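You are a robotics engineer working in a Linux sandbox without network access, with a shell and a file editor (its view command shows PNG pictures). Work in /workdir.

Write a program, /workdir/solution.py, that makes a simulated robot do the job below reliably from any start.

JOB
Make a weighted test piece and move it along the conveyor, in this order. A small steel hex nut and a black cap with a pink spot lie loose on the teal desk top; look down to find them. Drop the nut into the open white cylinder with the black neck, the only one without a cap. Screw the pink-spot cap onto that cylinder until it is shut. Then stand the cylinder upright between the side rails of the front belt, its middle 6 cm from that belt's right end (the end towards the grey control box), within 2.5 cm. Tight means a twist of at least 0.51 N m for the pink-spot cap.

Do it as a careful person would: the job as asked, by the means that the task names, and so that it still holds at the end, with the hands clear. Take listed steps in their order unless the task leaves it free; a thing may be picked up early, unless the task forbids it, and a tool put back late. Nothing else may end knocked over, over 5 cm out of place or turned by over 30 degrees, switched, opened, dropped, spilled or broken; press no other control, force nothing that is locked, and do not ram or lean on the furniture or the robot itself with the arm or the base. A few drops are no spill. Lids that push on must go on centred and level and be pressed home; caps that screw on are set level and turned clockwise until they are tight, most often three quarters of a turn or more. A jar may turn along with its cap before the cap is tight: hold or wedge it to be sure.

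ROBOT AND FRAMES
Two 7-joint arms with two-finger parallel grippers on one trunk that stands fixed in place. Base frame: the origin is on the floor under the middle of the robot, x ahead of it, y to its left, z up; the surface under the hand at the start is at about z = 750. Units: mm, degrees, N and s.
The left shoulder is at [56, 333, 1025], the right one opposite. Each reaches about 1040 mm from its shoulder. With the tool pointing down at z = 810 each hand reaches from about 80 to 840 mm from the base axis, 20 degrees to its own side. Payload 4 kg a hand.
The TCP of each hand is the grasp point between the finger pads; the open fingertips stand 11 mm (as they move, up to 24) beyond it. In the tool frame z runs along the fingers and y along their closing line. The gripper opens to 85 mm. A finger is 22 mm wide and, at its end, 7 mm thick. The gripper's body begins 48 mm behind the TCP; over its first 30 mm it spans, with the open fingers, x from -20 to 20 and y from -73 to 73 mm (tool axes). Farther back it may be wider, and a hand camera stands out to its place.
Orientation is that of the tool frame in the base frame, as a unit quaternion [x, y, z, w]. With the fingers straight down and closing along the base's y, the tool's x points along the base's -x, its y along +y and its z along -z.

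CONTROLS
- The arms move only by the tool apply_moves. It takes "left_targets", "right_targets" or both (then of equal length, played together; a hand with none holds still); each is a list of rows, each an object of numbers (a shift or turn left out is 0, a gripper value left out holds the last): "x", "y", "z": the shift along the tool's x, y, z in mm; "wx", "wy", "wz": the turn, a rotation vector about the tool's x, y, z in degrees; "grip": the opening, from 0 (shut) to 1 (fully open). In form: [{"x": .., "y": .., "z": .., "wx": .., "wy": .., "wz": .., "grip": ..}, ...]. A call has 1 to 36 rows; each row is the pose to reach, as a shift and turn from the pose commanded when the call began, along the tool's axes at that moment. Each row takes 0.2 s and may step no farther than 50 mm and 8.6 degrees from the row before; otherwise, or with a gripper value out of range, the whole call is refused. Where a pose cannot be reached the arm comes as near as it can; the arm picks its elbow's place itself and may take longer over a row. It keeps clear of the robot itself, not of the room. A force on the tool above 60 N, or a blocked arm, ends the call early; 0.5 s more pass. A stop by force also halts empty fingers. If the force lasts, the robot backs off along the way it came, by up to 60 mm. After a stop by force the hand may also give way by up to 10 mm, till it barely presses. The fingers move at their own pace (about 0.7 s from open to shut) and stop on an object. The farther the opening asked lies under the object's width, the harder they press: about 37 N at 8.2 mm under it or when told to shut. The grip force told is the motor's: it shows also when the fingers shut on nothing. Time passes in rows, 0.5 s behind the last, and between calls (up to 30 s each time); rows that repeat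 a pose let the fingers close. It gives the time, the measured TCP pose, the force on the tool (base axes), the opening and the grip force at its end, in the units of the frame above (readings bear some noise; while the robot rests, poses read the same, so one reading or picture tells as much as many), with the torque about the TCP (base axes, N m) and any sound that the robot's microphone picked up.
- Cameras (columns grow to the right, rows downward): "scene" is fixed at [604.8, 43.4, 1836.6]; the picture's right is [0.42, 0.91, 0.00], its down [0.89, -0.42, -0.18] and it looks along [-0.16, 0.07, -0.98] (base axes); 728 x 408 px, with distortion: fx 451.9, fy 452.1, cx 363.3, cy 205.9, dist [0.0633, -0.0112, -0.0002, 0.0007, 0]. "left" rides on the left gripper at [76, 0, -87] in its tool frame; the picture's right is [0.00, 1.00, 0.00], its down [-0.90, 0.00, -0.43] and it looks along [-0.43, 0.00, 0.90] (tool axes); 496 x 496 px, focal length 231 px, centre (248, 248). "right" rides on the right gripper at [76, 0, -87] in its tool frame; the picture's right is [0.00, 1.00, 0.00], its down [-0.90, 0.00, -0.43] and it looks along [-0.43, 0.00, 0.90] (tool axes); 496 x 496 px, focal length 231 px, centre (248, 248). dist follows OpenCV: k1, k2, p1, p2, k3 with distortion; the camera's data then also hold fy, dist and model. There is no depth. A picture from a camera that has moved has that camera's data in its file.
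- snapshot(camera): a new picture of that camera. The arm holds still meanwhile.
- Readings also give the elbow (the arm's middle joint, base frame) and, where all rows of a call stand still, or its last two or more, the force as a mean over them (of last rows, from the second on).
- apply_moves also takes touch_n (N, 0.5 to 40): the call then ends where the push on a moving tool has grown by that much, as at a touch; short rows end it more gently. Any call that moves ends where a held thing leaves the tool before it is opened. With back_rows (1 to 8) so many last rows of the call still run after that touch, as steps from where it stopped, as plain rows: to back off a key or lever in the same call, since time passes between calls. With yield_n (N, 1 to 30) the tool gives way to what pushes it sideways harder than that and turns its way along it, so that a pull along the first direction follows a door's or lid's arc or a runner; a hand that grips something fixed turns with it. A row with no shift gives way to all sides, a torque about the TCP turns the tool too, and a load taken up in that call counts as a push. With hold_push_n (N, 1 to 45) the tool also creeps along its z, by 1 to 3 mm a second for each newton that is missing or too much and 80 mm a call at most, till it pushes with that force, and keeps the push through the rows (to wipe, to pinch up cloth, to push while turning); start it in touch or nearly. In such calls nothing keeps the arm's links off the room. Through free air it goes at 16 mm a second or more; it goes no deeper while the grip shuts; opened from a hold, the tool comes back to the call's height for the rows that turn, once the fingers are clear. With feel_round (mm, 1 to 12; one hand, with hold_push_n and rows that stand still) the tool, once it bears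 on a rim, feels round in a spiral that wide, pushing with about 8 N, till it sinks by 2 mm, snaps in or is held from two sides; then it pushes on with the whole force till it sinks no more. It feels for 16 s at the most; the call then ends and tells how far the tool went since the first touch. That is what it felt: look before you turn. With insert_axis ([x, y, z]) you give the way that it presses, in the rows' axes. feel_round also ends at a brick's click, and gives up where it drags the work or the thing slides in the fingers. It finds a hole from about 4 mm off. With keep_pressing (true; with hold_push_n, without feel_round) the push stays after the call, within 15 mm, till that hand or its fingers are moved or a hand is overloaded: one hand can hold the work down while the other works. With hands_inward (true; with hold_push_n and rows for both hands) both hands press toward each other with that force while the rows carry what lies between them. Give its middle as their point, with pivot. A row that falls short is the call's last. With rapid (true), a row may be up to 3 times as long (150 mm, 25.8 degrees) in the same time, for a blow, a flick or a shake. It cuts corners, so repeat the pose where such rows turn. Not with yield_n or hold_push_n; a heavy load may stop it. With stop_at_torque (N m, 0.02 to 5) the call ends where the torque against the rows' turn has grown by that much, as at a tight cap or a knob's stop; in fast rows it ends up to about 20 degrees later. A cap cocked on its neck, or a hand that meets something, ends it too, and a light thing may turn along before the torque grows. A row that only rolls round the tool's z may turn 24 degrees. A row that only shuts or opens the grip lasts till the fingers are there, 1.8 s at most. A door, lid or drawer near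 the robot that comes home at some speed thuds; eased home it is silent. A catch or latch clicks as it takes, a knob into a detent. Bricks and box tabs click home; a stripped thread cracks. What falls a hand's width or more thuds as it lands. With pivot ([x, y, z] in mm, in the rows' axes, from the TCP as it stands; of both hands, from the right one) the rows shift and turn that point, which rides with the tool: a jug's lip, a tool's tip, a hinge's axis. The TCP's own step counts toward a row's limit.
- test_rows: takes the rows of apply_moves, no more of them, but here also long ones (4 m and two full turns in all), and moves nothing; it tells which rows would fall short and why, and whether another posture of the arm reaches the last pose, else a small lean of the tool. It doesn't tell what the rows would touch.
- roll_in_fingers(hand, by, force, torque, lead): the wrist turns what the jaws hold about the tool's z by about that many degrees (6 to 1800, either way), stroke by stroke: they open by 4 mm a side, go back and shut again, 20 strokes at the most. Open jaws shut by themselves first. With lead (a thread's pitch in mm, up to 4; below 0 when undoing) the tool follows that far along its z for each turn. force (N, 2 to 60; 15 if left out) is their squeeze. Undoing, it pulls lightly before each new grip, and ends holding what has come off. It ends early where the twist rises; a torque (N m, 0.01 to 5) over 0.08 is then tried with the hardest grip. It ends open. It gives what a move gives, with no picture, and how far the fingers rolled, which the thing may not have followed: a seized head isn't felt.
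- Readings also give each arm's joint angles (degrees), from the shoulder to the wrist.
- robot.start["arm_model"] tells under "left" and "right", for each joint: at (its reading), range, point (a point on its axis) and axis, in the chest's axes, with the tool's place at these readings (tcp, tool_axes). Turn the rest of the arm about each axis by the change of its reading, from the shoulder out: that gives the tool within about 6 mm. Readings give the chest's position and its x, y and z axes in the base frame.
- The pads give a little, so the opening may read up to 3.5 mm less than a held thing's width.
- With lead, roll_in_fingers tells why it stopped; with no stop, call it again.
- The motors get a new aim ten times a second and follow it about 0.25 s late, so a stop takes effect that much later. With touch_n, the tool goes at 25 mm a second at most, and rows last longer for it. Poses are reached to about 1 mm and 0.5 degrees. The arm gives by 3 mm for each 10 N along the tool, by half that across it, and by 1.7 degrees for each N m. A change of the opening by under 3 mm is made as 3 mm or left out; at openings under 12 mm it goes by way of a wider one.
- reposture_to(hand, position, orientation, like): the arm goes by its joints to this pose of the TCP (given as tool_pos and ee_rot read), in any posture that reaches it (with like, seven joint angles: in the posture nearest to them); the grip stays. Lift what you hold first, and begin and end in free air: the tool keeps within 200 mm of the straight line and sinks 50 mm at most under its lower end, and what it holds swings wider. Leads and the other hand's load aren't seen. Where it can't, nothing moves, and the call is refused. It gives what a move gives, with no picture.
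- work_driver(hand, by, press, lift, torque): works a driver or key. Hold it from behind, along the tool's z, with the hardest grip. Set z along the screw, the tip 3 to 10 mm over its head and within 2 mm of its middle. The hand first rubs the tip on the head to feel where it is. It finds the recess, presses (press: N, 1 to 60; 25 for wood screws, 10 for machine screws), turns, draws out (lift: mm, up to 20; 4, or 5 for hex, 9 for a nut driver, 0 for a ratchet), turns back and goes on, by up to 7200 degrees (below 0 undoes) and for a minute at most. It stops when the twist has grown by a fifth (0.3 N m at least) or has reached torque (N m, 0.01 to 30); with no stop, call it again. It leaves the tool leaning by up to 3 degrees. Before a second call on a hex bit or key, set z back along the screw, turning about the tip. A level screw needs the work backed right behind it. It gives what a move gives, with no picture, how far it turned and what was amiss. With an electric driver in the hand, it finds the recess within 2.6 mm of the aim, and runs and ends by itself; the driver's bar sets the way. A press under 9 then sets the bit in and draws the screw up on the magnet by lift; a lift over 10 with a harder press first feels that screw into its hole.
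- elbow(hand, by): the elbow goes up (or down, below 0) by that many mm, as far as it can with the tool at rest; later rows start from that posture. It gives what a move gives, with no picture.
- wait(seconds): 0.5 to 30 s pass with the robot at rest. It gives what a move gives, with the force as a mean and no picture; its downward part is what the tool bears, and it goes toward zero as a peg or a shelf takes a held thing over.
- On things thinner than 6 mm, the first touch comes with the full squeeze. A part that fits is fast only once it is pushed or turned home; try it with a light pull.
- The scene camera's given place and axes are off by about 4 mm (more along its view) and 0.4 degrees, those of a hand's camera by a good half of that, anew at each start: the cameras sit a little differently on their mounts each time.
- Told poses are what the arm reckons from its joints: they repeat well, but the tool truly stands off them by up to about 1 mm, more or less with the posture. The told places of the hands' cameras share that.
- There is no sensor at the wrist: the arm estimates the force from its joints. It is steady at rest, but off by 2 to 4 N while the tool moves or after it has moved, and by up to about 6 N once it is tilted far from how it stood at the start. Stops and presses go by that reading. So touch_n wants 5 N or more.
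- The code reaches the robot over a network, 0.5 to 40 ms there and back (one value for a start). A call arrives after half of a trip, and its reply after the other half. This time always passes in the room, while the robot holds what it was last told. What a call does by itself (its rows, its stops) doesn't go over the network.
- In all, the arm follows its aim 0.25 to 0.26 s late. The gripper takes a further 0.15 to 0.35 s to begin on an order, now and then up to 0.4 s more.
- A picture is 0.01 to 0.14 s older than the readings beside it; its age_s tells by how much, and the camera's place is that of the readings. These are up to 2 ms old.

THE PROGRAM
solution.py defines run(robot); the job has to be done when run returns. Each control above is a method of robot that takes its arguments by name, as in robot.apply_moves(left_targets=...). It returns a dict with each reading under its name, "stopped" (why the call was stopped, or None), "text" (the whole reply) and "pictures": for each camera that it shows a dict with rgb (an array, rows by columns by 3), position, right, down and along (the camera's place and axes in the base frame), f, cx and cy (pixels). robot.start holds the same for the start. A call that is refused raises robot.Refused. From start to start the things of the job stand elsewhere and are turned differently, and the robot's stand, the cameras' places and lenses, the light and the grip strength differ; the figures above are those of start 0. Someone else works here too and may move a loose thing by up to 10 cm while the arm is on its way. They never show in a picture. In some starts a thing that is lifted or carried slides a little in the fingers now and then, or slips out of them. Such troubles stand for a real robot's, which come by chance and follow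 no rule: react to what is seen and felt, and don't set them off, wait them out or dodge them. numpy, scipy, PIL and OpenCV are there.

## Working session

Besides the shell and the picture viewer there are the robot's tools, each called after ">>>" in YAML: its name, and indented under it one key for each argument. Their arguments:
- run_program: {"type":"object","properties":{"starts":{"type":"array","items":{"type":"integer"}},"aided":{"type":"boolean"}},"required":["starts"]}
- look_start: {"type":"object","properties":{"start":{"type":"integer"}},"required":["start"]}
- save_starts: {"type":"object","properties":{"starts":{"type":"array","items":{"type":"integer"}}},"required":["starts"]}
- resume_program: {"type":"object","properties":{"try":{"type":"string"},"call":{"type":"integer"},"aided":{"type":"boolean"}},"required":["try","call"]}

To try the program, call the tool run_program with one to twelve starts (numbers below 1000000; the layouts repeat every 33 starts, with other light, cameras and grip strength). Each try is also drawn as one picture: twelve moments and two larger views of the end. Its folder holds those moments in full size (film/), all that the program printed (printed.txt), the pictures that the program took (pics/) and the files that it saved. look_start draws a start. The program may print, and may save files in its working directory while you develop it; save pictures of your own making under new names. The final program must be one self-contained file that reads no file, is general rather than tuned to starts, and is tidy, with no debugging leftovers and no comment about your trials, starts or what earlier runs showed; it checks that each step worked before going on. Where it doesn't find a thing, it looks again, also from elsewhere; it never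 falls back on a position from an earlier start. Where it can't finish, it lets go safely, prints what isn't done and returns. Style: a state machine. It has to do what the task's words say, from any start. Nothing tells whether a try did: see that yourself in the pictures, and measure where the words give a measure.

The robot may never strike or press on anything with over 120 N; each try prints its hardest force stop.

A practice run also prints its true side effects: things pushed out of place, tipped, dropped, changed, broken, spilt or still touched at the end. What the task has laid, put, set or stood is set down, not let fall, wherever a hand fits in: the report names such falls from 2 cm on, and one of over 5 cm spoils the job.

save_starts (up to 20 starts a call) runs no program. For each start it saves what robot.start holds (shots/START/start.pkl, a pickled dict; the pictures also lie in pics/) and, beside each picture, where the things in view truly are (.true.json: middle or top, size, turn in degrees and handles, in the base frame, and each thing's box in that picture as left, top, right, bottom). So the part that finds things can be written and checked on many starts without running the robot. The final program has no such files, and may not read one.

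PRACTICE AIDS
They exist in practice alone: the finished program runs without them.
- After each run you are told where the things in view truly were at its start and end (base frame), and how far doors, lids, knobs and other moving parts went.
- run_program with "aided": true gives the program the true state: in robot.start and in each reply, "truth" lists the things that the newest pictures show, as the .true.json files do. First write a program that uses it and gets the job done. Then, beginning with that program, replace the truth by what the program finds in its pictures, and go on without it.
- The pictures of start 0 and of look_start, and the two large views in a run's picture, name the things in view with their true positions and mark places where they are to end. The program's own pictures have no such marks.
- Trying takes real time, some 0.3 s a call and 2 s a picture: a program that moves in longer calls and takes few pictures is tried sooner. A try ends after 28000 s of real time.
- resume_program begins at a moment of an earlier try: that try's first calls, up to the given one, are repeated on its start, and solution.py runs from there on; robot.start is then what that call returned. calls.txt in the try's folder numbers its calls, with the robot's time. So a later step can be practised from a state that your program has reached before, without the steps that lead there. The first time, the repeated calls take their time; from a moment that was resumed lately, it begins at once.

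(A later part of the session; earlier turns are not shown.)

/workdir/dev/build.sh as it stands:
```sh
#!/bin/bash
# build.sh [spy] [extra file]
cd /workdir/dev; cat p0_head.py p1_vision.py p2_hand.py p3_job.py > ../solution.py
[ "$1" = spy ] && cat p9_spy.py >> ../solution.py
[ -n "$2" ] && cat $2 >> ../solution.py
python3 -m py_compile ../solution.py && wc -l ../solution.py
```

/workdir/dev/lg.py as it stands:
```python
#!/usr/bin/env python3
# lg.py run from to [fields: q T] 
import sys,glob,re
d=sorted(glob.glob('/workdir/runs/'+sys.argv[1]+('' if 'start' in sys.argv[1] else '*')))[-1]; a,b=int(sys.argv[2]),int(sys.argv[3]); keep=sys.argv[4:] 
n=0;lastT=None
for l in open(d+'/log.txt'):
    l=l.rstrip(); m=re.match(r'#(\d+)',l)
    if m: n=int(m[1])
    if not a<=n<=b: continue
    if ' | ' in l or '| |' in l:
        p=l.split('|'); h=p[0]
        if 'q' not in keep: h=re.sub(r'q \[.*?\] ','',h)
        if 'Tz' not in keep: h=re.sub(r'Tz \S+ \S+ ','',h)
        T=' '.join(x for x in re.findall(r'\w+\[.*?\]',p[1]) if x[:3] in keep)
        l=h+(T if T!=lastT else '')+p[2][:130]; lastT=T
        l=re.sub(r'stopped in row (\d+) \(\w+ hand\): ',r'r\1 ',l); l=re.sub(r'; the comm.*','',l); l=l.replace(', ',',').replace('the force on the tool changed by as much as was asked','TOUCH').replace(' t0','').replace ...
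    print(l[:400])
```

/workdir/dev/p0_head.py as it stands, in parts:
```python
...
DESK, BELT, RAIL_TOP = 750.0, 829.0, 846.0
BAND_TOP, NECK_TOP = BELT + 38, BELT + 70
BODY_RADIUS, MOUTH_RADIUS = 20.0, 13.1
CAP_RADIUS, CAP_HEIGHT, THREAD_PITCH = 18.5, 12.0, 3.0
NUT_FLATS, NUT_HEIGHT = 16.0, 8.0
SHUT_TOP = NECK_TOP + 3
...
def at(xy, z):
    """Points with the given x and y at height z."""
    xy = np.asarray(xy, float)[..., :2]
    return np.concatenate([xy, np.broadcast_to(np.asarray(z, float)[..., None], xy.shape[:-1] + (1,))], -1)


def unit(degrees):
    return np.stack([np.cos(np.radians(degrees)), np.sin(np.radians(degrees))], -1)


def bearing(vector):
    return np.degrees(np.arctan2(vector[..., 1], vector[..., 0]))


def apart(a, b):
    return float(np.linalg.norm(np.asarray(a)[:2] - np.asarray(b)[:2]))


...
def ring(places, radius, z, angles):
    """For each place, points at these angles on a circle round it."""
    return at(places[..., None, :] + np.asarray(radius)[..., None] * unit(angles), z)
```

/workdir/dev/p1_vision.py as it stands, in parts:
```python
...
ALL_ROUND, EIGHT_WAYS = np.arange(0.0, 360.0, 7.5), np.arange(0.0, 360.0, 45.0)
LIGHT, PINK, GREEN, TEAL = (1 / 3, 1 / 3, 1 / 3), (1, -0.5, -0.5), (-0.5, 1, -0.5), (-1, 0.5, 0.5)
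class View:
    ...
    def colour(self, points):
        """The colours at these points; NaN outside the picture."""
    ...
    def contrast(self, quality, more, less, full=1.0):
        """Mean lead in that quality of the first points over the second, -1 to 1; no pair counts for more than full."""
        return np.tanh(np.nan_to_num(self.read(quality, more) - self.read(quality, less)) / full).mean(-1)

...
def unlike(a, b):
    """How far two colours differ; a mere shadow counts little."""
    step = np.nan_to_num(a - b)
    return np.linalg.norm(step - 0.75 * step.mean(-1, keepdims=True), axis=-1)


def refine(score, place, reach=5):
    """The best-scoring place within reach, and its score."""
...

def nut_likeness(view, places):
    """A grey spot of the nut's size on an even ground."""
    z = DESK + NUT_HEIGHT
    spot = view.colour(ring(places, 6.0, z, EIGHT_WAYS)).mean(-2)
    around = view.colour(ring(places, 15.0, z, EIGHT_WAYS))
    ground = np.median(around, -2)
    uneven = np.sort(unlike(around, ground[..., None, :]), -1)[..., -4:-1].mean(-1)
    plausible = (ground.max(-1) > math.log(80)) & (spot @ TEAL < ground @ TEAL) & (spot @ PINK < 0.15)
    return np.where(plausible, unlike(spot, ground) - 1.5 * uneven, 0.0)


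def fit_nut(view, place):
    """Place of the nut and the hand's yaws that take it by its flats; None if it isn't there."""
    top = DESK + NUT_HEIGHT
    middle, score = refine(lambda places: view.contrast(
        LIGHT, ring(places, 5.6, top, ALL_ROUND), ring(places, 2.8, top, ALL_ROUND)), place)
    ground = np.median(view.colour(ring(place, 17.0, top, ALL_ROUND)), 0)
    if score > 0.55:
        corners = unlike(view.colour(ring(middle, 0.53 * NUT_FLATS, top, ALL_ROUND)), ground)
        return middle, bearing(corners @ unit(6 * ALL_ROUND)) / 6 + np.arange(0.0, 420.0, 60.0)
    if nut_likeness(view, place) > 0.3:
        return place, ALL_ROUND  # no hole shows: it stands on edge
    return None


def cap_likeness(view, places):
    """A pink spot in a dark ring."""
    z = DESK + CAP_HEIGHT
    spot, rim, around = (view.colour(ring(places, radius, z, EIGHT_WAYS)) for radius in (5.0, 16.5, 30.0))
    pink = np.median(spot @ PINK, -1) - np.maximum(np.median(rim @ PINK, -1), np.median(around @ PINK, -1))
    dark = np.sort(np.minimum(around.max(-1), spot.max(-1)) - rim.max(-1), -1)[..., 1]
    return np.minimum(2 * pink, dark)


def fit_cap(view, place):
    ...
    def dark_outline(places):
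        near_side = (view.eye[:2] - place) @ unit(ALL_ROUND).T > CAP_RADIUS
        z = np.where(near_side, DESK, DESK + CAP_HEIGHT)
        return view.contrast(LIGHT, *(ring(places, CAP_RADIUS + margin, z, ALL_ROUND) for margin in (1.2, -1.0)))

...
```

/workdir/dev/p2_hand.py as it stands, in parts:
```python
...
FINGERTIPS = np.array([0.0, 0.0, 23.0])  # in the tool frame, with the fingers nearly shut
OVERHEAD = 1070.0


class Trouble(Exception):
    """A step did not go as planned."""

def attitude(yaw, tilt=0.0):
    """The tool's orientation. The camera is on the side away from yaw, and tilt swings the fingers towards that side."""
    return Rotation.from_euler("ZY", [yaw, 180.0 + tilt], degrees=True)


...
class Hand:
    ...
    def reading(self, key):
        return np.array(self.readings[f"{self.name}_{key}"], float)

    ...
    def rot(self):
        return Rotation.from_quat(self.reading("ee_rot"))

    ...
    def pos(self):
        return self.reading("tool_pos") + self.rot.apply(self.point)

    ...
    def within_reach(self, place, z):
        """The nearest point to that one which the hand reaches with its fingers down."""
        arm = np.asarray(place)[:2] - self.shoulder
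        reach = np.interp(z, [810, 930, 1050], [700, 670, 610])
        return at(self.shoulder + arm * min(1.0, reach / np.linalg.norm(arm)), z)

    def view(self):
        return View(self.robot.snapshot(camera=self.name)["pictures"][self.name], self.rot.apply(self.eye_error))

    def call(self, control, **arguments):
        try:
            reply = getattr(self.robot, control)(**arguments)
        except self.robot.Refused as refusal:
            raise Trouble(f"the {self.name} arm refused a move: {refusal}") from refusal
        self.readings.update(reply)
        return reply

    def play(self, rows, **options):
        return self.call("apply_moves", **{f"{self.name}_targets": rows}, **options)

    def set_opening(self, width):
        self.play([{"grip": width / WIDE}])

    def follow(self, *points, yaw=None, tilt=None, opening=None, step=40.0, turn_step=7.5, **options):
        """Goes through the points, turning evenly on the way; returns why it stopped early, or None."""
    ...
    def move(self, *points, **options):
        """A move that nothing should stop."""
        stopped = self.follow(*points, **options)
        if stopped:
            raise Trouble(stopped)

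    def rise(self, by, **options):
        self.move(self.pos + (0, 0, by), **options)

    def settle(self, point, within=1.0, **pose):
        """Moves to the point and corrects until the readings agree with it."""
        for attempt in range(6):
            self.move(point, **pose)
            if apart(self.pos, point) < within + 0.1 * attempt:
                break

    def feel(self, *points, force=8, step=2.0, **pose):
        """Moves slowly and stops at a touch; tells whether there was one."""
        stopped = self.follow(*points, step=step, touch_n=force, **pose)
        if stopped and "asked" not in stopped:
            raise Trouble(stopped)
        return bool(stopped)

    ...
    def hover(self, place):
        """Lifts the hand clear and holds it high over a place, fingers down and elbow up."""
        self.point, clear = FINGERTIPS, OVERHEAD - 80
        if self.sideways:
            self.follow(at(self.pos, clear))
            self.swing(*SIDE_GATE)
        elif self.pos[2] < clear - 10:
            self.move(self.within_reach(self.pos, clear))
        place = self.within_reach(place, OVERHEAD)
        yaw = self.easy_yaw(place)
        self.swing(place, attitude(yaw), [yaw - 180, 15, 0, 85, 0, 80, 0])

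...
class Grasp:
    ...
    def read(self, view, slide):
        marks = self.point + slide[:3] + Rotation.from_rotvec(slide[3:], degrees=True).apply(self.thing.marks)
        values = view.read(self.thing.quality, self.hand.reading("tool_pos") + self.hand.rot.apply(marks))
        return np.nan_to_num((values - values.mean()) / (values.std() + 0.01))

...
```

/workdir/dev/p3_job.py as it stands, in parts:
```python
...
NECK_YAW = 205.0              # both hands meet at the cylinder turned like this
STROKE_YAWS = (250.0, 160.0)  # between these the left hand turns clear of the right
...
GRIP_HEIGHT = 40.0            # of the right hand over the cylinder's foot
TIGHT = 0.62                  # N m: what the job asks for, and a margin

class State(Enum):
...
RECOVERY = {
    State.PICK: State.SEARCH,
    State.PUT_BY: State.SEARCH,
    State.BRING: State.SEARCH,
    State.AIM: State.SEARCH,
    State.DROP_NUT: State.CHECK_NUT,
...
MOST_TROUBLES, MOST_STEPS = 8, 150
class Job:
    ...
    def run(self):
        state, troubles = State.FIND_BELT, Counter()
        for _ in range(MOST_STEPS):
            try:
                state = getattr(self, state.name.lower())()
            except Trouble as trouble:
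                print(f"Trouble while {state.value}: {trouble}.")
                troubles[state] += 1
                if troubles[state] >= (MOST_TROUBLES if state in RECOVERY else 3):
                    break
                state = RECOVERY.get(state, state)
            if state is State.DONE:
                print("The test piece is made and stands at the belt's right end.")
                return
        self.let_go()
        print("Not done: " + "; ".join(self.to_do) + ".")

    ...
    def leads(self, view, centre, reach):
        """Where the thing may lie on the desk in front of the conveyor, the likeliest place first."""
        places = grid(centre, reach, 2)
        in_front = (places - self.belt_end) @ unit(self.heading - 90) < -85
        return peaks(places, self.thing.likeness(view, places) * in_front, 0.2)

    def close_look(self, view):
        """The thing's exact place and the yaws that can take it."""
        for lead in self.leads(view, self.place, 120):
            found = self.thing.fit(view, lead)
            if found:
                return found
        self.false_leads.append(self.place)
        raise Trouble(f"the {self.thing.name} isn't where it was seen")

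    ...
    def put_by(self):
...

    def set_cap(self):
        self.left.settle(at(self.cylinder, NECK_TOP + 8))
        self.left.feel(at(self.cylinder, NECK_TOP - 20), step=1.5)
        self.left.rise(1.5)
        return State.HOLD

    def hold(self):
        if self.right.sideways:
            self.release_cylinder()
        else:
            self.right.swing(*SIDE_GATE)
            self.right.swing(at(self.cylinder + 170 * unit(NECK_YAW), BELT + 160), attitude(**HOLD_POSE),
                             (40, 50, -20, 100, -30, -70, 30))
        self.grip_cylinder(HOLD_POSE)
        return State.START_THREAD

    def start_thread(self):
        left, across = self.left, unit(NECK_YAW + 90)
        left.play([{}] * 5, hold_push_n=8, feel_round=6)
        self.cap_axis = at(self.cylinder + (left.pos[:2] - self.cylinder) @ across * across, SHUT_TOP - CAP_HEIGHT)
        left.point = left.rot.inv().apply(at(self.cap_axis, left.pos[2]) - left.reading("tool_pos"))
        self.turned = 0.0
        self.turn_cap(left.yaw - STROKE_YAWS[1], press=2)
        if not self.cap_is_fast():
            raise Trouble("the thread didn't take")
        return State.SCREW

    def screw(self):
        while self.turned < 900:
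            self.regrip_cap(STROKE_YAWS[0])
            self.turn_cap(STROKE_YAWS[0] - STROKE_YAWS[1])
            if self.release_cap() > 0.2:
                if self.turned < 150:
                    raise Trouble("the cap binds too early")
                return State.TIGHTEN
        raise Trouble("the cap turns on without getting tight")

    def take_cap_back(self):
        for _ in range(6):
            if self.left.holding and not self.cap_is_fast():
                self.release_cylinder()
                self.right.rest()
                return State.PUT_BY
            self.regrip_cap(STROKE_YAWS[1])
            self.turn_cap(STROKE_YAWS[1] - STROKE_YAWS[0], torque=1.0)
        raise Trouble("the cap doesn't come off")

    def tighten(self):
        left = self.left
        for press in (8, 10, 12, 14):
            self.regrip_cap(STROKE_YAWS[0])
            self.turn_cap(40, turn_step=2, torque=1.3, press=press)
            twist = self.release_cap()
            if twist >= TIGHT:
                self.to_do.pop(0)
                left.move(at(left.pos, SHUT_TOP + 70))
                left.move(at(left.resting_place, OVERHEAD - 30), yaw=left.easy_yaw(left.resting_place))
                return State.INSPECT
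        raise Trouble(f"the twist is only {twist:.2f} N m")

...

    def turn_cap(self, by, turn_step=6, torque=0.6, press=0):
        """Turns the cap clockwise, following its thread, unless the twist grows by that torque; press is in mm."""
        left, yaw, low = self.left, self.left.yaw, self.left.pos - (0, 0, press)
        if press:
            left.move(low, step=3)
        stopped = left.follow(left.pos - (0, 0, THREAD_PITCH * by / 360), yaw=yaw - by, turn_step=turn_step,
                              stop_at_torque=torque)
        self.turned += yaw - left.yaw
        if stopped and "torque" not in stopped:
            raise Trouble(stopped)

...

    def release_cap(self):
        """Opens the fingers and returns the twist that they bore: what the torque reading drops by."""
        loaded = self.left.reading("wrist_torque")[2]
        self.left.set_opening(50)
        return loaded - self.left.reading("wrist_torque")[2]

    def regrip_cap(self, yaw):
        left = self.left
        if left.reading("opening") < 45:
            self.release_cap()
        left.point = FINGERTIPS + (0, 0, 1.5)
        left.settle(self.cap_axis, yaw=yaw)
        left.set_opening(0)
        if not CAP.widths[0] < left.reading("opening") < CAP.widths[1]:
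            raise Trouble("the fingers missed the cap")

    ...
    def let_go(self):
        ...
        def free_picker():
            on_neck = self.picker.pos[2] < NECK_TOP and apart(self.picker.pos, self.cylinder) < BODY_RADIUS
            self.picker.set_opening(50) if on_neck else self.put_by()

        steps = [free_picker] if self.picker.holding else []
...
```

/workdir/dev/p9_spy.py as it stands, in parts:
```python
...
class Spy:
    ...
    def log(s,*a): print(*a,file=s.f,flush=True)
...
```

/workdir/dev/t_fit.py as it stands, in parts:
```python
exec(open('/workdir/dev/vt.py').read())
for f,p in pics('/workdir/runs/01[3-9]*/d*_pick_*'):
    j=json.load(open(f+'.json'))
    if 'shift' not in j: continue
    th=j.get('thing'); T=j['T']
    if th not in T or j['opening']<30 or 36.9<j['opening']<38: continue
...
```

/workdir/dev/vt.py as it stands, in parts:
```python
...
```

```bash
cd /workdir; cat > /tmp/ed.py <<'E'
import sys
def sub(f,a,b,n=1):
    s=open('/workdir/dev/'+f).read()
    assert s.count(a)==n,(f,s.count(a),a[:70])
    open('/workdir/dev/'+f,'w').write(s.replace(a,b))
def between(f,a,b,new):
    s=open('/workdir/dev/'+f).read()
    assert s.count(a)==1,(f,s.count(a),a)
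    i=s.index(a); j=s.index(b,i+len(a)) if b else len(s)
    open('/workdir/dev/'+f,'w').write(s[:i]+new+s[j:])
E
cp /tmp/ed.py dev/ed.py
cat > /tmp/e1.py <<'E'
exec(open('/workdir/dev/ed.py').read())
between('p1_vision.py','def nut_likeness','def cap_likeness','''def nut_likeness(view, places):
    """A grey spot of the nut's size that shows a dark hole or lies on an even ground."""
    z = DESK + NUT_HEIGHT
    hole, face, around = (view.colour(ring(places, radius, z, EIGHT_WAYS)) for radius in (1.5, 6.0, 15.0))
    spot, ground = face.mean(-2), np.median(around, -2)
    uneven = np.sort(unlike(around, ground[..., None, :]), -1)[..., -4:-1].mean(-1)
    holed = (face @ LIGHT).min(-1) > (hole @ LIGHT).mean(-1) + 0.35
    plausible = (ground.max(-1) > math.log(80)) & (spot @ TEAL < ground @ TEAL) & (spot @ PINK < 0.15)
    return np.where(plausible, unlike(spot, ground) - np.where(holed, 0.0, 1.5 * uneven), 0.0)


def fit_nut(view, place):
    """Place of the nut and the hand's yaws that take it by its flats; None if it isn't there."""
    z = DESK + NUT_HEIGHT - 2.5  # the hole looks dark only under its chamfer
    middle, score = refine(lambda places: view.contrast(
        LIGHT, ring(places, 5.7, z, ALL_ROUND), ring(places, 2.8, z, ALL_ROUND)), place)
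    ground = np.median(view.colour(ring(place, 13.0, z, ALL_ROUND)), 0)
    if score > 0.55:
        corners = unlike(view.colour(ring(middle, 0.54 * NUT_FLATS, z, ALL_ROUND)), ground)
        return middle, bearing(corners @ unit(6 * ALL_ROUND)) / 6 + np.arange(0.0, 420.0, 60.0)
    if nut_likeness(view, place) > 0.3:
        return place, ALL_ROUND  # no hole shows: it stands on edge
    return None


''')
sub('p1_vision.py','z = np.where(near_side, DESK, DESK + CAP_HEIGHT)','z = np.where(near_side, DESK, DESK + CAP_HEIGHT) - 1.5  # its shadow and its rounded edge shift the outline')
sub('p2_hand.py','''def attitude(yaw''','''class Overload(Trouble):
    """A hand ran into something."""


def attitude(yaw''')
sub('p2_hand.py','''        self.readings.update(reply)
        return reply''','''        self.readings.update(reply)
        if "its limit" in (reply["stopped"] or ""):
            raise Overload(f"the {self.name} hand ran into something")
        return reply''')
sub('p2_hand.py','''        place = self.within_reach(place, OVERHEAD)
''','''        place = self.within_reach((max(place[0], CLEAR_OF_TRUNK), place[1]), OVERHEAD)
''')
sub('p2_hand.py','''OVERHEAD = 1070.0
''','''OVERHEAD, CLEAR_OF_TRUNK = 1070.0, 340.0
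''')
sub('p3_job.py','''        for lead in self.leads(view, self.place, 120):
''','''        for lead in self.leads(view, self.place, 120) + [self.place]:
''')
sub('p3_job.py','''                troubles[state] += 1
                if troubles[state] >= (MOST_TROUBLES if state in RECOVERY else 3):
                    break''','''                troubles.update([state, type(trouble)])
                if troubles[state] >= (MOST_TROUBLES if state in RECOVERY else 3) or troubles[Overload] >= 3:
                    break''')
between('p3_job.py','    def set_cap(self)','    def hold(self)','''    def set_cap(self):
        self.left.settle(at(self.cylinder, NECK_TOP + 8))
        self.lower_cap()
        self.left.rise(0.5)
        return State.HOLD

''')
between('p3_job.py','    def start_thread(self)','    def take_cap_back','''    def start_thread(self):
        left, across = self.left, unit(NECK_YAW + 90)
        for attempt in range(3):
            if attempt or left.pos[2] > NECK_TOP - 4:
                left.play([{}] * 5, hold_push_n=8, feel_round=4 + 2 * attempt)
            axis = self.cylinder + (left.pos[:2] - self.cylinder) @ across * across
            left.point = left.rot.inv().apply(at(axis, left.pos[2]) - left.reading("tool_pos"))
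            self.cap_axis, self.turned = axis, 0.0
            self.turn_cap(left.yaw - STROKE_YAWS[1], press=3)
            if self.cap_is_fast():
                return State.SCREW
            left.move(at(self.cylinder, left.pos[2]), yaw=NECK_YAW)
            self.lower_cap()
        raise Trouble("the thread didn't take")

    def screw(self):
        while self.turned < 900:
            self.regrip_cap(STROKE_YAWS[0])
            resists = self.turn_cap(STROKE_YAWS[0] - STROKE_YAWS[1])
            if self.release_cap() > 0.25 or resists:
                if self.turned < 150:
                    raise Trouble("the cap binds too early")
                return State.TIGHTEN
        raise Trouble("the cap turns on without getting tight")

''')
sub('p3_job.py','for press in (8, 10, 12, 14):','for press in (20, 22, 25, 28):')
between('p3_job.py','    def turn_cap(self','    def release_cap','''    def lower_cap(self):
        if not self.left.feel(at(self.left.pos, NECK_TOP - 25), step=1.5):
            raise Trouble("the cap didn't meet the neck")

    def turn_cap(self, by, turn_step=6, torque=0.55, press=0):
        """Turns the cap clockwise along its thread, pressing by about so many N; tells if it met that torque."""
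        left, yaw = self.left, self.left.yaw
        if press:
            left.rise(-GIVE * press, step=3)
        stopped = left.follow(left.pos - (0, 0, THREAD_PITCH * by / 360), yaw=yaw - by, turn_step=turn_step,
                              stop_at_torque=torque)
        self.turned += yaw - left.yaw
        if stopped and "torque" not in stopped:
            raise Trouble(stopped)
        return bool(stopped)

    def cap_is_fast(self):
        """Pulls lightly at the cap. If the thread holds, the cylinder comes along and is set down again."""
        left, right = self.left, self.right
        low, gap = left.pos[2], left.pos[2] - right.pos[2]
        for _ in range(4):
            if left.feel(left.pos + (0, 0, 6), force=12) or left.pos[2] > low + 4.5:
                break
        if left.pos[2] - right.pos[2] > gap + 2.5:
            return False
        self.lower_cap()
        return True

''')
sub('p3_job.py','left.settle(self.cap_axis, yaw=yaw)','left.settle(at(self.cap_axis, SHUT_TOP - CAP_HEIGHT), yaw=yaw)')
sub('p3_job.py','''TIGHT = 0.62 ''','''GIVE = 0.75                   # mm for each N, of an arm while both hands hold the same thing
TIGHT = 0.62 ''')
sub('p3_job.py','''            on_neck = self.picker.pos[2] < NECK_TOP and apart(self.picker.pos, self.cylinder) < BODY_RADIUS
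            self.picker.set_opening(50) if on_neck else self.put_by()
''','''            if self.picker.pos[2] < NECK_TOP and apart(self.picker.pos, self.cylinder) < BODY_RADIUS:
                self.picker.set_opening(50)
            else:
                self.put_by()
''')
E
python3 /tmp/e1.py && dev/build.sh spy && python3 dev/t_fit.py | awk '{print $1,$2,$3,$5,$7,$9}' | tail -22
```

```text
980 ../solution.py
015_start12/d17_pick_left cap z793 -1.0 -0.2 0.59
015_start20/d08_pick_right nut z833 0.4 -0.9 0.66
015_start20/d09_pick_right nut z793 0.3 -0.7 0.52
015_start20/d11_pick_left nut z833 0.2 0.7 0.64
015_start20/d12_pick_left nut z792 -0.8 0.2 0.53
015_start20/d16_pick_left cap z834 0.8 0.3 0.57
015_start20/d17_pick_left cap z793 0.7 0.5 0.62
015_start9/d08_pick_left nut z833 0.9 -0.5 0.73
015_start9/d09_pick_left nut none -221.0, 103.0, 
015_start9/d10_pick_left nut z834 2.0 -1.1 0.61
015_start9/d11_pick_left nut z832 0.6 -0.6 0.73
015_start9/d12_pick_left nut z793 0.1 1.0 0.79
015_start9/d14_pick_left nut z832 0.2 -0.9 0.66
015_start9/d15_pick_left nut z793 -0.2 -0.8 0.64
015_start9/d19_pick_left cap z834 1.2 -0.5 0.65
015_start9/d20_pick_left cap z793 0.7 0.2 0.65
016_start1/d08_pick_left nut z836 -0.8 -0.9 0.63
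016_start1/d09_pick_left nut z793 0.6 -0.5 0.58
016_start1/d14_pick_left cap z832 -0.3 -0.8 0.72
016_start1/d15_pick_left cap z793 -0.3 -1.4 0.66
016_start9/d08_pick_left nut z833 0.3 -0.3 0.80
016_start9/d09_pick_left nut z792 -0.6 1.7 0.70
```

>>> run_program:
  starts: [9,1,2,4]
  aided: true

```text
start 9: the program ran to its end; ended at 222 s after 111 calls; force stops 0; side effects: none; picture: runs/018_start9/film.png
truly, at the start (base frame, mm): nut middle [212.0, -159.0, 754.0], turned 76.0 degrees; pink-topped cylinder middle [600.0, 289.0, 864.0], turned -90.0 degrees; front belt right end top [598.0, -130.0, 829.0], turned -90.0 degrees; pink-spot cap middle [420.0, -70.0, 756.0], turned -90.0 degrees
truly, at the end (base frame, mm): pink-topped cylinder middle [596.0, -129.0, 864.0], turned -117.0 degrees; front belt right end top [598.0, -130.0, 829.0], turned -90.0 degrees; pink-spot cap middle [596.0, -129.0, 896.0], turned 53.0 degrees; front drive wheel middle [590.0, -166.0, 801.0], turned to 0.0 degrees (shut 0.0, open 360.0); sensor lead middle [584.0, -178.0, 759.0]; control lead middle [679.0, -187.0, 788.0]; speed table note middle [519.0, -271.0, 751.0], its own corners [[466.0, -221.0, 750.0], [466.0, -321.0, 750.0], [571.0, -321.0, 750.0], [571.0, -221.0, 750.0]], 100% lying open; power switch middle [559.0, -360.0, 796.0], turned to 11.0 degrees (shut -11.0, open 11.0); pin note middle [611.0, -261.0, 750.0], its own corners [[587.0, -220.0, 750.0], [606.0, -308.0, 750.0], [636.0, -301.0, 750.0], [617.0, -213.0, 750.0]], 100% lying open; front idler wheel middle [591.0, 309.0, 801.0], turned to 0.0 degrees (shut 0.0, open 360.0); wiring list middle [757.0, -256.0, 750.0], turned -87.0 degrees; rear drive wheel middle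 [843.0, -154.0, 801.0], turned to 0.0 degrees (shut 0.0, open 360.0); mains cord middle [675.0, -428.0, 757.0]; black laptop middle [753.0, -428.0, 760.0], turned -80.0 degrees; laptop lid middle [886.0, -404.0, 885.0], turned to 100.9 degrees (shut 0.0, open 135.0); sealed antistatic sachet middle [886.0, -254.0, 753.0], turned -81.0 degrees
truly, parts that move: front idler wheel turns from 0 (shut) to 360 (open) degrees: 0 at the start, 0 to 0 on the way, 0 at the end; front drive wheel turns from 0 (shut) to 360 (open) degrees: 0 at the start, 0 to 0 on the way, 0 at the end; power switch turns from -11 (shut) to 11 (open) degrees: 11 at the start, 11 to 11 on the way, 11 at the end; front belt selector turns from -45 (shut) to 45 (open) degrees: 0 at the start, 0 to 0 on the way, 0 at the end; rear belt selector turns from -45 (shut) to 45 (open) degrees: 0 at the start, 0 to 0 on the way, 0 at the end; jog button slides from 0 (shut) to 3 (open) mm: -0 at the start, -0 to -0 on the way, -0 at the end; rear drive wheel turns from 0 (shut) to 360 (open) degrees: 0 at the start, 0 to 0 on the way, 0 at the end; rear idler wheel turns from 0 (shut) to 360 (open) degrees: 0 at the start, 0 to 0 on the way, 0 at the end
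The test piece is made and stands at the belt's right end.

start 1: the program ran to its end; ended at 210 s after 108 calls; force stops 0; side effects: none; picture: runs/018_start1/film.png
truly, at the start (base frame, mm): nut middle [282.0, -227.0, 754.0], turned 32.0 degrees; pink-topped cylinder middle [650.0, 289.0, 864.0], turned -90.0 degrees; front belt right end top [648.0, -130.0, 829.0], turned -90.0 degrees; pink-spot cap middle [470.0, -70.0, 756.0], turned -90.0 degrees
truly, at the end (base frame, mm): nut middle [646.0, -137.0, 837.0], turned -151.0 degrees; pink-topped cylinder middle [645.0, -130.0, 864.0], turned -114.0 degrees; pink-spot cap middle [645.0, -130.0, 896.0], turned 45.0 degrees; front drive wheel middle [640.0, -166.0, 801.0], turned to 0.0 degrees (shut 0.0, open 360.0); sensor lead middle [634.0, -178.0, 759.0]; control lead middle [729.0, -187.0, 788.0]; speed table note middle [569.0, -271.0, 751.0], its own corners [[516.0, -221.0, 750.0], [516.0, -321.0, 750.0], [621.0, -321.0, 750.0], [621.0, -221.0, 750.0]], 100% lying open; pin note middle [661.0, -261.0, 750.0], its own corners [[637.0, -220.0, 750.0], [656.0, -308.0, 750.0], [686.0, -301.0, 750.0], [667.0, -213.0, 750.0]], 100% lying open; wiring list middle [807.0, -256.0, 750.0], turned -87.0 degrees; rear drive wheel middle [893.0, -154.0, 801.0], turned to 0.0 degrees (shut 0.0, open 360.0); front idler wheel middle [641.0, 309.0, 801.0], turned to 0.0 degrees (shut 0.0, open 360.0); mains cord middle [725.0, -428.0, 757.0]; black laptop middle [803.0, -428.0, 760.0], turned -80.0 degrees; laptop lid middle [936.0, -405.0, 885.0], turned to 100.9 degrees (shut 0.0, open 135.0); sealed antistatic sachet middle [936.0, -254.0, 753.0], turned -81.0 degrees
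truly, parts that move: front drive wheel turns from 0 (shut) to 360 (open) degrees: 0 at the start, 0 to 0 on the way, 0 at the end; power switch turns from -11 (shut) to 11 (open) degrees: 11 at the start, 11 to 11 on the way, 11 at the end; front belt selector turns from -45 (shut) to 45 (open) degrees: 0 at the start, 0 to 0 on the way, 0 at the end; rear drive wheel turns from 0 (shut) to 360 (open) degrees: 0 at the start, 0 to 0 on the way, 0 at the end; rear belt selector turns from -45 (shut) to 45 (open) degrees: 0 at the start, 0 to 0 on the way, 0 at the end; jog button slides from 0 (shut) to 3 (open) mm: -0 at the start, -0 to -0 on the way, -0 at the end; laptop lid turns from 0 (shut) to 135 (open) degrees: 100.9 at the start, 100.9 to 100.9 on the way, 100.9 at the end; rear idler wheel turns from 0 (shut) to 360 (open) degrees: 0 at the start, 0 to 0 on the way, 0 at the end
The test piece is made and stands at the belt's right end.

start 2: the program ran to its end; ended at 235 s after 131 calls; force stops 0; side effects: none; picture: runs/018_start2/film.png
truly, at the start (base frame, mm): nut middle [358.0, -343.0, 754.0], turned 16.0 degrees; pink-topped cylinder middle [600.0, 289.0, 864.0], turned -90.0 degrees; front belt right end top [598.0, -130.0, 829.0], turned -90.0 degrees; front drive wheel middle [590.0, -166.0, 801.0], turned to 0.0 degrees (shut 0.0, open 360.0); pink-spot cap middle [420.0, -70.0, 756.0], turned -90.0 degrees; sensor lead middle [584.0, -178.0, 759.0]; speed table note middle [519.0, -271.0, 751.0], its own corners [[466.0, -221.0, 750.0], [466.0, -321.0, 750.0], [571.0, -321.0, 750.0], [571.0, -221.0, 750.0]], 100% lying open; front belt selector middle [496.0, -372.0, 802.0], turned to 0.0 degrees (shut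 -45.0, open 45.0); control lead middle [679.0, -187.0, 788.0]; power switch middle [559.0, -360.0, 796.0], turned to 11.0 degrees (shut -11.0, open 11.0); pin note middle [611.0, -261.0, 750.0], its own corners [[587.0, -220.0, 750.0], [606.0, -308.0, 750.0], [636.0, -301.0, 750.0], [617.0, -213.0, 750.0]], 100% lying open
truly, at the end (base frame, mm): nut middle [594.0, -132.0, 841.0], turned -136.0 degrees; pink-topped cylinder middle [595.0, -129.0, 864.0], turned -119.0 degrees; pink-spot cap middle [595.0, -129.0, 896.0], turned 53.0 degrees; front drive wheel middle [590.0, -166.0, 801.0], turned to 0.0 degrees (shut 0.0, open 360.0); sensor lead middle [584.0, -178.0, 759.0]; control lead middle [679.0, -187.0, 788.0]; speed table note middle [519.0, -271.0, 751.0], its own corners [[466.0, -221.0, 750.0], [466.0, -321.0, 750.0], [571.0, -321.0, 750.0], [571.0, -221.0, 750.0]], 100% lying open; power switch middle [559.0, -360.0, 796.0], turned to 11.0 degrees (shut -11.0, open 11.0); pin note middle [611.0, -261.0, 750.0], its own corners [[587.0, -220.0, 750.0], [606.0, -308.0, 750.0], [636.0, -301.0, 750.0], [617.0, -213.0, 750.0]], 100% lying open; front belt selector middle [496.0, -372.0, 802.0], turned to 0.0 degrees (shut -45.0, open 45.0); rear belt selector middle [496.0, -438.0, 802.0], turned to 0.0 degrees (shut -45.0, open 45.0); front idler wheel middle [591.0, 309.0, 801.0], turned to 0.0 degrees (shut 0.0, open 360.0); wiring list middle [757.0, -256.0, 750.0], turned -87.0 degrees; rear drive wheel middle [843.0, -154.0, 801.0], turned to 0.0 degrees (shut 0.0, open 360.0); jog button middle [559.0, -485.0, 794.0], slid to -0.0 (shut 0.0, open 3.0); mains cord middle [675.0, -428.0, 757.0]
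truly, parts that move: front drive wheel turns from 0 (shut) to 360 (open) degrees: 0 at the start, 0 to 0 on the way, 0 at the end; front belt selector turns from -45 (shut) to 45 (open) degrees: 0 at the start, 0 to 0 on the way, 0 at the end; power switch turns from -11 (shut) to 11 (open) degrees: 11 at the start, 11 to 11 on the way, 11 at the end; front idler wheel turns from 0 (shut) to 360 (open) degrees: 0 at the start, 0 to 0 on the way, 0 at the end; rear belt selector turns from -45 (shut) to 45 (open) degrees: 0 at the start, 0 to 0 on the way, 0 at the end; jog button slides from 0 (shut) to 3 (open) mm: -0 at the start, -0 to -0 on the way, -0 at the end; rear drive wheel turns from 0 (shut) to 360 (open) degrees: 0 at the start, 0 to 0 on the way, 0 at the end; mode dial turns from 0 (shut) to 60 (open) degrees: 0 at the start, 0 to 0 on the way, 0 at the end
The test piece is made and stands at the belt's right end.

start 4: the program ran to its end; ended at 271 s after 155 calls; force stops 0; side effects: none; picture: runs/018_start4/film.png
truly, at the start (base frame, mm): nut middle [382.0, -247.0, 754.0], turned 92.0 degrees; pink-topped cylinder middle [600.0, 289.0, 864.0], turned -90.0 degrees; front belt right end top [598.0, -130.0, 829.0], turned -90.0 degrees; front drive wheel middle [590.0, -166.0, 801.0], turned to 0.0 degrees (shut 0.0, open 360.0); pink-spot cap middle [420.0, -70.0, 756.0], turned -90.0 degrees; sensor lead middle [584.0, -178.0, 759.0]; speed table note middle [519.0, -271.0, 751.0], its own corners [[466.0, -221.0, 750.0], [466.0, -321.0, 750.0], [571.0, -321.0, 750.0], [571.0, -221.0, 750.0]], 100% lying open; front belt selector middle [496.0, -372.0, 802.0], turned to 0.0 degrees (shut -45.0, open 45.0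); front idler wheel middle [591.0, 309.0, 801.0], turned to 0.0 degrees (shut 0.0, open 360.0); control lead middle [679.0, -187.0, 788.0]; power switch middle [559.0, -360.0, 796.0], turned to 11.0 degrees (shut -11.0, open 11.0); pin note middle [611.0, -261.0, 750.0], its own corners [[587.0, -220.0, 750.0], [606.0, -308.0, 750.0], [636.0, -301.0, 750.0], [617.0, -213.0, 750.0]], 100% lying open; rear belt selector middle [496.0, -438.0, 802.0], turned to 0.0 degrees (shut -45.0, open 45.0)
truly, at the end (base frame, mm): nut middle [591.0, 291.0, 841.0], turned 53.0 degrees; pink-topped cylinder middle [596.0, 286.0, 864.0], turned -140.0 degrees; front belt right end top [598.0, -130.0, 829.0], turned -90.0 degrees; pink-spot cap middle [596.0, 286.0, 896.0], turned 24.0 degrees; front idler wheel middle [591.0, 309.0, 801.0], turned to 0.0 degrees (shut 0.0, open 360.0); rear idler wheel middle [843.0, 318.0, 801.0], turned to 0.0 degrees (shut 0.0, open 360.0)
truly, parts that move: front drive wheel turns from 0 (shut) to 360 (open) degrees: 0 at the start, 0 to 0 on the way, 0 at the end; front belt selector turns from -45 (shut) to 45 (open) degrees: 0 at the start, 0 to 0 on the way, 0 at the end; front idler wheel turns from 0 (shut) to 360 (open) degrees: 0 at the start, 0 to 0 on the way, 0 at the end; power switch turns from -11 (shut) to 11 (open) degrees: 11 at the start, 11 to 11 on the way, 11 at the end; rear belt selector turns from -45 (shut) to 45 (open) degrees: 0 at the start, 0 to 0 on the way, 0 at the end; jog button slides from 0 (shut) to 3 (open) mm: -0 at the start, -0 to -0 on the way, -0 at the end; laptop lid turns from 0 (shut) to 135 (open) degrees: 100.9 at the start, 100.9 to 100.9 on the way, 100.9 at the end; rear drive wheel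 turns from 0 (shut) to 360 (open) degrees: 0 at the start, 0 to 0 on the way, 0 at the end
Trouble while tightening the cap: the twist is only 0.29 N m.
Trouble while tightening the cap: the twist is only 0.29 N m.
Trouble while tightening the cap: the twist is only 0.10 N m.
Trouble while letting go: the right arm refused a move: it found no way there; nothing moved.
Not done: screw the cap on; stand the cylinder at the belt's right end.
```

```bash
cd /workdir; dev/lg.py 018_start4 56 112 Tz cap cyl; dev/lg.py 018_start4 148 160 q; for s in 9 1 2; do echo; dev/lg.py 018_start$s 0 200 Tz cap cyl| grep -E "tighten|release_cap" | tail -8 | head -6; done
```

```text
#56 86.3 bring aL [428.5,248.4,927.8] y205 F [0,1,2] Tz 0.1 -0.08 o 37.2 41 cap[434,251,930,-25,0] cyl[595,289,864,-99,0]
#57 87.7 aim aL [575.0,278.7,926.2] y205 F [0,0,1] Tz 0.03 -0.1 o 37.2 41 cap[581,282,929,-25,0] cyl[595,289,864,-99,0]
#58 SNAP d17_aim_left
#59 88.5 aim aL [571.7,277.8,927.5] y205 F [1,-1,1] Tz -0.05 -0.1 o 37.2 40 cap[577,280,930,-25,0] cyl[595,289,864,-99,0]
#60 SNAP d18_aim_left
TAP slide [0.73, -0.61, 4.22, 0.0, 1.57, 3.44]
#61 89.4 set_cap aL [593.4,289.1,906.5] y205 F [2,0,1] Tz -0.05 -0.04 o 37.2 41 cap[599,292,913,-25,0] cyl[595,289,864,-99,0]
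#62 92.0 set_cap aL [593.7,288.9,898.9] y205 F [0,0,3] Tz 0.07 -0.04 o 37.2 41 cap[599,292,905,-25,0] cyl[595,289,864,-99,0] r10 TOUCH
#63 92.7 set_cap aL [593.7,288.8,898.9] y205 F [-1,0,3] Tz 0.07 -0.05 o 37.2 40 
#64 100.4 hold rR [742.8,-329.7,1067.7] y180 t84 F [-2,0,3] Tz -0.03 -0.41 o 85.3 0 
#65 103.5 hold rR [460.1,227.0,986.6] y205 t84 F [-1,1,1] Tz 0.03 -0.59 o 85.3 0 
#66 104.9 hold aR [540.4,263.0,844.4] y205 t84 F [-1,2,1] Tz 0.12 -0.54 o 85.3 0 
#67 108.0 hold aR [593.4,288.4,827.9] y205 t84 F [0,2,1] Tz 0.12 -0.69 o 85.3 0 
#68 109.5 hold aR [593.5,288.4,828.7] y205 t84 F [0,1,1] Tz 0.1 -0.53 o 39.3 42 cap[599,292,905,-25,0] cyl[595,289,864,-98,0]
#69 118.4 start_thread aL [589.9,287.8,891.8] y204 F [1,-2,2] Tz 0.06 -0.56 o 37.2 40 cap[595,290,898,-25,0] cyl[595,290,864,-98,0] r5 it sank and bears again,or is held from two sides
#70 119.1 start_thread aL [593.6,289.4,891.8] y204 F [0,-2,5] Tz 0.06 -0.53 o 37.2 41 
#71 121.2 start_thread aL [593.7,290.0,891.3] y160 F [0,-1,4] Tz 0.07 -0.75 o 37.2 40 cap[595,290,898,-69,0] cyl[595,290,864,-99,0]
#72 122.5 start_thread aL [593.6,289.9,893.2] y160 F [-1,2,-4] Tz 0.15 -0.63 o 37.2 41 cap[595,290,900,-69,0] cyl[595,290,866,-98,0]
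#73 123.9 start_thread aL [594.1,290.4,898.1] y160 F [2,2,-8] Tz 0.08 -0.72 o 37.2 41 cap[595,291,905,-69,0] cyl[595,291,871,-98,0]
#74 126.5 start_thread aL [593.8,289.7,891.4] y160 F [-2,1,3] Tz 0.14 -0.53 o 37.2 40 cap[595,290,898,-69,0] cyl[595,290,864,-98,0] r10 TOUCH
#75 127.6 screw aL [593.8,289.7,891.5] y160 F [-2,0,3] Tz 0.13 -0.6 o 50.0 0 
TAP release_cap 0.01
#76 130.6 screw aL [593.2,289.1,889.4] y250 F [1,1,2] Tz -0.01 -0.6 o 50.0 0 
#77 132.2 screw aL [593.6,288.9,889.7] y250 F [2,0,4] Tz -0.13 -0.62 o 37.2 42 
#78 137.1 screw aL [593.6,289.9,889.0] y160 F [0,2,2] Tz 0.07 -0.53 o 37.2 42 cap[595,290,897,-159,0] cyl[595,290,864,-99,0]
#79 138.3 screw aL [593.6,289.9,888.9] y160 F [0,2,2] Tz 0.07 -0.51 o 50.0 0 cap[595,290,897,-159,0] cyl[595,290,864,-98,0]
TAP release_cap 0.0
#80 141.4 screw aL [593.5,288.9,889.9] y250 F [0,0,1] Tz 0.03 -0.51 o 50.0 0 
#81 142.7 screw aL [593.9,288.8,890.1] y250 F [0,0,1] Tz 0.0 -0.58 o 36.8 42 
#82 146.4 screw aL [593.5,289.7,889.6] y160 F [1,2,1] Tz 0.13 -0.84 o 36.8 42 cap[595,290,896,111,0] cyl[595,290,864,-99,0]
#83 147.6 screw aL [593.8,288.9,889.3] y160 F [1,0,2] Tz -0.04 -0.8 o 50.0 0 cap[595,290,896,111,0] cyl[595,290,864,-98,0]
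TAP release_cap 0.17
#84 150.5 screw aL [593.1,289.6,890.3] y250 F [0,0,1] Tz 0.12 -0.79 o 50.0 0 
#85 152.3 screw aL [593.7,289.3,890.3] y250 F [2,-1,4] Tz 0.06 -0.69 o 37.2 42 cap[594,290,896,111,0] cyl[594,290,864,-98,0]
#86 155.3 screw aL [592.6,288.2,890.2] y208 F [1,0,2] Tz -0.07 -0.35 o 37.2 42 cap[593,289,896,69,0] cyl[593,289,864,-108,0] r9 the torque grew by the amount asked
#87 156.4 screw aL [592.6,288.2,890.2] y208 F [0,2,2] Tz -0.01 -0.44 o 50.4 0 cap[594,289,896,69,0] cyl[593,289,864,-108,0]
TAP release_cap -0.06
#88 158.1 tighten aL [593.6,289.7,890.5] y250 F [2,1,1] Tz 0.15 -0.43 o 50.0 0 
#89 159.5 tighten aL [593.4,289.4,890.1] y250 F [-1,2,2] Tz 0.07 -0.51 o 37.2 42 
#90 161.2 tighten aL [593.8,289.3,889.8] y250 F [-7,2,24] Tz 0.07 -0.5 o 37.2 42 cap[594,289,896,69,0] cyl[594,289,864,-108,0]
#91 166.6 tighten aL [596.1,289.1,889.4] y228 F [0,1,4] Tz 0.32 -0.71 o 37.2 42 cap[595,288,896,49,0] cyl[595,288,864,-114,0] r14 the torque grew by the amount asked
#92 167.8 tighten aL [595.7,289.0,888.3] y228 F [0,0,4] Tz 0.16 -0.34 o 50.0 0 cap[595,289,896,50,0] cyl[595,289,864,-113,0]
TAP release_cap 0.16
#93 168.9 tighten aL [593.9,289.3,890.1] y250 F [-1,3,1] Tz 0.01 -0.32 o 50.0 0 cap[595,288,896,50,0] cyl[595,289,864,-113,0]
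#94 170.5 tighten aL [594.4,289.6,890.6] y250 F [0,-1,2] Tz 0.06 -0.48 o 37.2 43 cap[594,289,896,50,0] cyl[594,289,864,-113,0]
#95 172.2 tighten aL [595.1,289.3,890.2] y250 F [-3,0,26] Tz -0.01 -0.43 o 37.2 42 cap[595,289,896,50,0] cyl[595,289,864,-113,0]
#96 173.6 tighten aL [596.3,288.4,890.5] y247 F [1,-1,1] Tz 0.15 -0.46 o 37.2 41 cap[596,288,896,47,0] cyl[596,288,864,-116,0] r4 the torque grew by the amount asked
#97 174.7 tighten aL [596.2,288.7,889.6] y247 F [-1,-1,3] Tz 0.03 -0.32 o 50.0 0 
TAP release_cap 0.12
#98 175.5 tighten aL [593.5,289.5,891.0] y250 F [1,1,3] Tz -0.01 -0.36 o 50.0 0 
#99 177.3 tighten aL [594.5,289.5,891.5] y250 F [4,2,4] Tz 0.13 -0.31 o 37.2 42 cap[594,289,896,48,0] cyl[594,289,864,-116,0]
#100 179.2 tighten aL [595.4,289.1,891.1] y250 F [-4,-1,31] Tz 0.05 -0.43 o 37.2 42 cap[595,288,896,47,0] cyl[595,289,864,-116,0]
#101 180.6 tighten aL [596.6,288.1,891.5] y247 F [1,2,5] Tz 0.34 -0.81 o 37.2 42 cap[597,288,896,45,0] cyl[597,288,864,-118,0] r4 the torque grew by the amount asked
#102 181.9 tighten aL [596.4,288.7,890.2] y246 F [-1,-1,3] Tz 0.09 -0.36 o 50.0 0 cap[596,289,896,45,0] cyl[596,289,864,-118,0]
TAP release_cap 0.25
#103 182.6 tighten aL [593.6,289.8,890.3] y250 F [0,-1,3] Tz 0.06 -0.35 o 50.0 0 cap[596,288,896,45,0] cyl[596,289,864,-118,0]
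#104 184.4 tighten aL [594.6,289.4,891.3] y250 F [2,1,4] Tz 0.03 -0.44 o 36.8 42 cap[595,289,896,45,0] cyl[595,289,864,-118,0]
#105 186.6 tighten aL [595.2,289.1,891.0] y250 F [-6,1,36] Tz 0.03 -0.46 o 36.8 42 
#106 188.8 tighten aL [597.1,288.2,890.9] y244 F [2,-2,5] Tz 0.4 -0.99 o 37.2 42 cap[597,288,896,42,0] cyl[597,288,864,-121,0] r5 the torque grew by the amount asked
#107 189.9 tighten aL [596.9,288.3,889.9] y244 F [0,1,3] Tz 0.11 -0.73 o 50.0 0 cap[597,287,896,42,0] cyl[597,288,864,-121,0]
TAP release_cap 0.29
PRINT Trouble while tightening the cap: the twist is only 0.29 N m.
#108 190.7 tighten aL [594.0,289.4,890.5] y250 F [1,1,1] Tz 0.08 -0.73 o 50.0 0 
#109 191.8 tighten aL [595.6,289.2,890.7] y250 F [3,1,2] Tz 0.16 -0.62 o 36.8 42 cap[595,288,896,43,0] cyl[595,288,864,-121,0]
#110 193.5 tighten aL [596.0,289.0,890.4] y250 F [-2,1,26] Tz 0.04 -0.65 o 36.8 42 cap[596,288,896,43,0] cyl[596,288,864,-121,0]
#111 195.2 tighten aL [597.0,288.5,890.9] y245 F [0,0,3] Tz 0.28 -0.75 o 36.8 42 cap[597,287,896,40,0] cyl[596,287,864,-123,0] r4 the torque grew by the amount asked
#112 196.4 tighten aL [597.4,289.4,890.1] y245 F [2,-1,2] Tz 0.02 -0.57 o 50.0 0 cap[597,287,896,40,0] cyl[596,288,864,-123,0]
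TAP release_cap 0.26
#148 261.0 tighten aL [598.6,288.2,887.8] y226 F [0,1,4] o 50.0 0 q [7,37,5,79,-4,64,-47] 
TAP release_cap 0.1
PRINT Trouble while tightening the cap: the twist is only 0.10 N m.
#149 262.5 let_go aR [595.1,285.4,828.1] y178 t84 F [-3,1,8] o 38.0 42 q [61,84,-27,46,-60,-83,56] 
#150 264.4 let_go aR [594.8,285.3,828.4] y178 t83 F [-2,1,2] o 84.8 0 q [61,83,-27,46,-61,-83,56] 
#151 265.8 let_go aR [544.5,286.2,835.5] y178 t83 F [-2,1,2] o 84.8 0 q [64,81,-28,52,-62,-88,53] 
#152 266.9 let_go aR [563.7,288.2,993.9] y179 t83 F [-5,4,2] o 85.3 3 q [63,69,-29,56,-66,-88,62] 
REFUSED reposture_to it found no way there; nothing moved
PRINT Trouble while letting go: the right arm refused a move: it found no way there; nothing moved.
#154 268.0 let_go aL [597.6,288.3,987.9] y226 F [3,0,2] o 50.0 0 q [7,33,6,68,-4,79,-47] 
#155 271.4 let_go rL [419.8,480.1,1047.5] y202 F [1,0,3] o 50.0 0 q [-5,11,22,90,-4,80,6] 
PRINT Not done: screw the cap on; stand the cylinder at the belt's right end.
END [ 2.17706366 -0.07115413  0.        ] [-2.88739652  2.00801696  0.        ] [ 597.68955039 -188.40993035] 90.0 [593.93430082 288.66555079] 399.6824158619046 {'nut': [591.0, 291.0, 841.0, 53.0, 90], 'cyl': [596.0, 286.0, 864.0, -140.0, 0], 'goal': [598.0, -130.0, 829.0, -90.0, 0], 'cap': [596.0, 286.0, 896.0, 24.0, 0]}

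#89 168.6 tighten aL [602.8,289.9,890.7] y250 F [2,-1,0] Tz 0.12 -0.36 o 49.9 0 
#90 170.2 tighten aL [603.1,289.9,890.3] y250 F [1,0,1] Tz 0.1 -0.35 o 37.2 35 
#91 171.9 tighten aL [603.8,289.4,890.0] y250 F [-4,0,23] Tz 0.07 -0.32 o 37.2 34 
#92 178.1 tighten aL [605.7,290.3,888.6] y211 F [1,0,20] Tz 0.93 -1.0 o 36.9 35 cap[605,290,896,57,0] cyl[605,290,864,-111,0]
#93 179.8 tighten aL [606.1,290.4,887.7] y211 F [2,0,-2] Tz 0.19 -0.35 o 49.9 0 cap[605,290,896,59,0] cyl[605,290,864,-110,0]
TAP release_cap 0.74

#86 155.4 tighten aL [650.2,288.7,890.0] y250 F [1,-1,0] Tz 0.08 -0.04 o 49.9 0 
#87 157.0 tighten aL [650.3,289.0,890.0] y250 F [1,-1,0] Tz 0.09 -0.06 o 37.1 39 
#88 158.7 tighten aL [650.7,289.0,889.8] y250 F [-4,0,20] Tz -0.01 -0.11 o 37.1 40 cap[651,288,896,77,0] cyl[650,288,864,-93,0]
#89 166.1 tighten aL [653.1,289.0,889.2] y212 t1 F [-2,-2,19] Tz 1.19 -1.29 o 37.1 41 cap[652,288,896,43,0] cyl[652,288,864,-115,0]
#90 167.7 tighten aL [653.2,289.1,889.2] y212 t1 F [0,0,0] Tz -0.01 -0.16 o 50.6 0 cap[652,289,896,46,0] cyl[652,290,865,-113,0]
TAP release_cap 1.2

#109 182.9 tighten aL [596.8,290.3,889.9] y250 F [1,0,1] Tz -0.03 -0.37 o 50.1 0 
#110 184.7 tighten aL [597.2,290.2,890.4] y250 F [3,1,0] Tz -0.02 -0.29 o 36.8 34 
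#111 186.4 tighten aL [597.9,289.9,890.2] y250 F [-3,1,23] Tz -0.03 -0.28 o 36.8 35 
#112 192.6 tighten aL [600.6,291.1,889.4] y212 t1 F [-1,0,21] Tz 0.8 -0.99 o 36.8 35 cap[601,290,896,59,0] cyl[601,290,864,-112,0]
#113 193.7 tighten aL [596.7,290.4,875.5] y210 F [2,0,2] Tz -0.15 -0.3 o 50.1 0 cap[601,291,896,61,0] cyl[601,291,865,-111,0]
TAP release_cap 0.95
```

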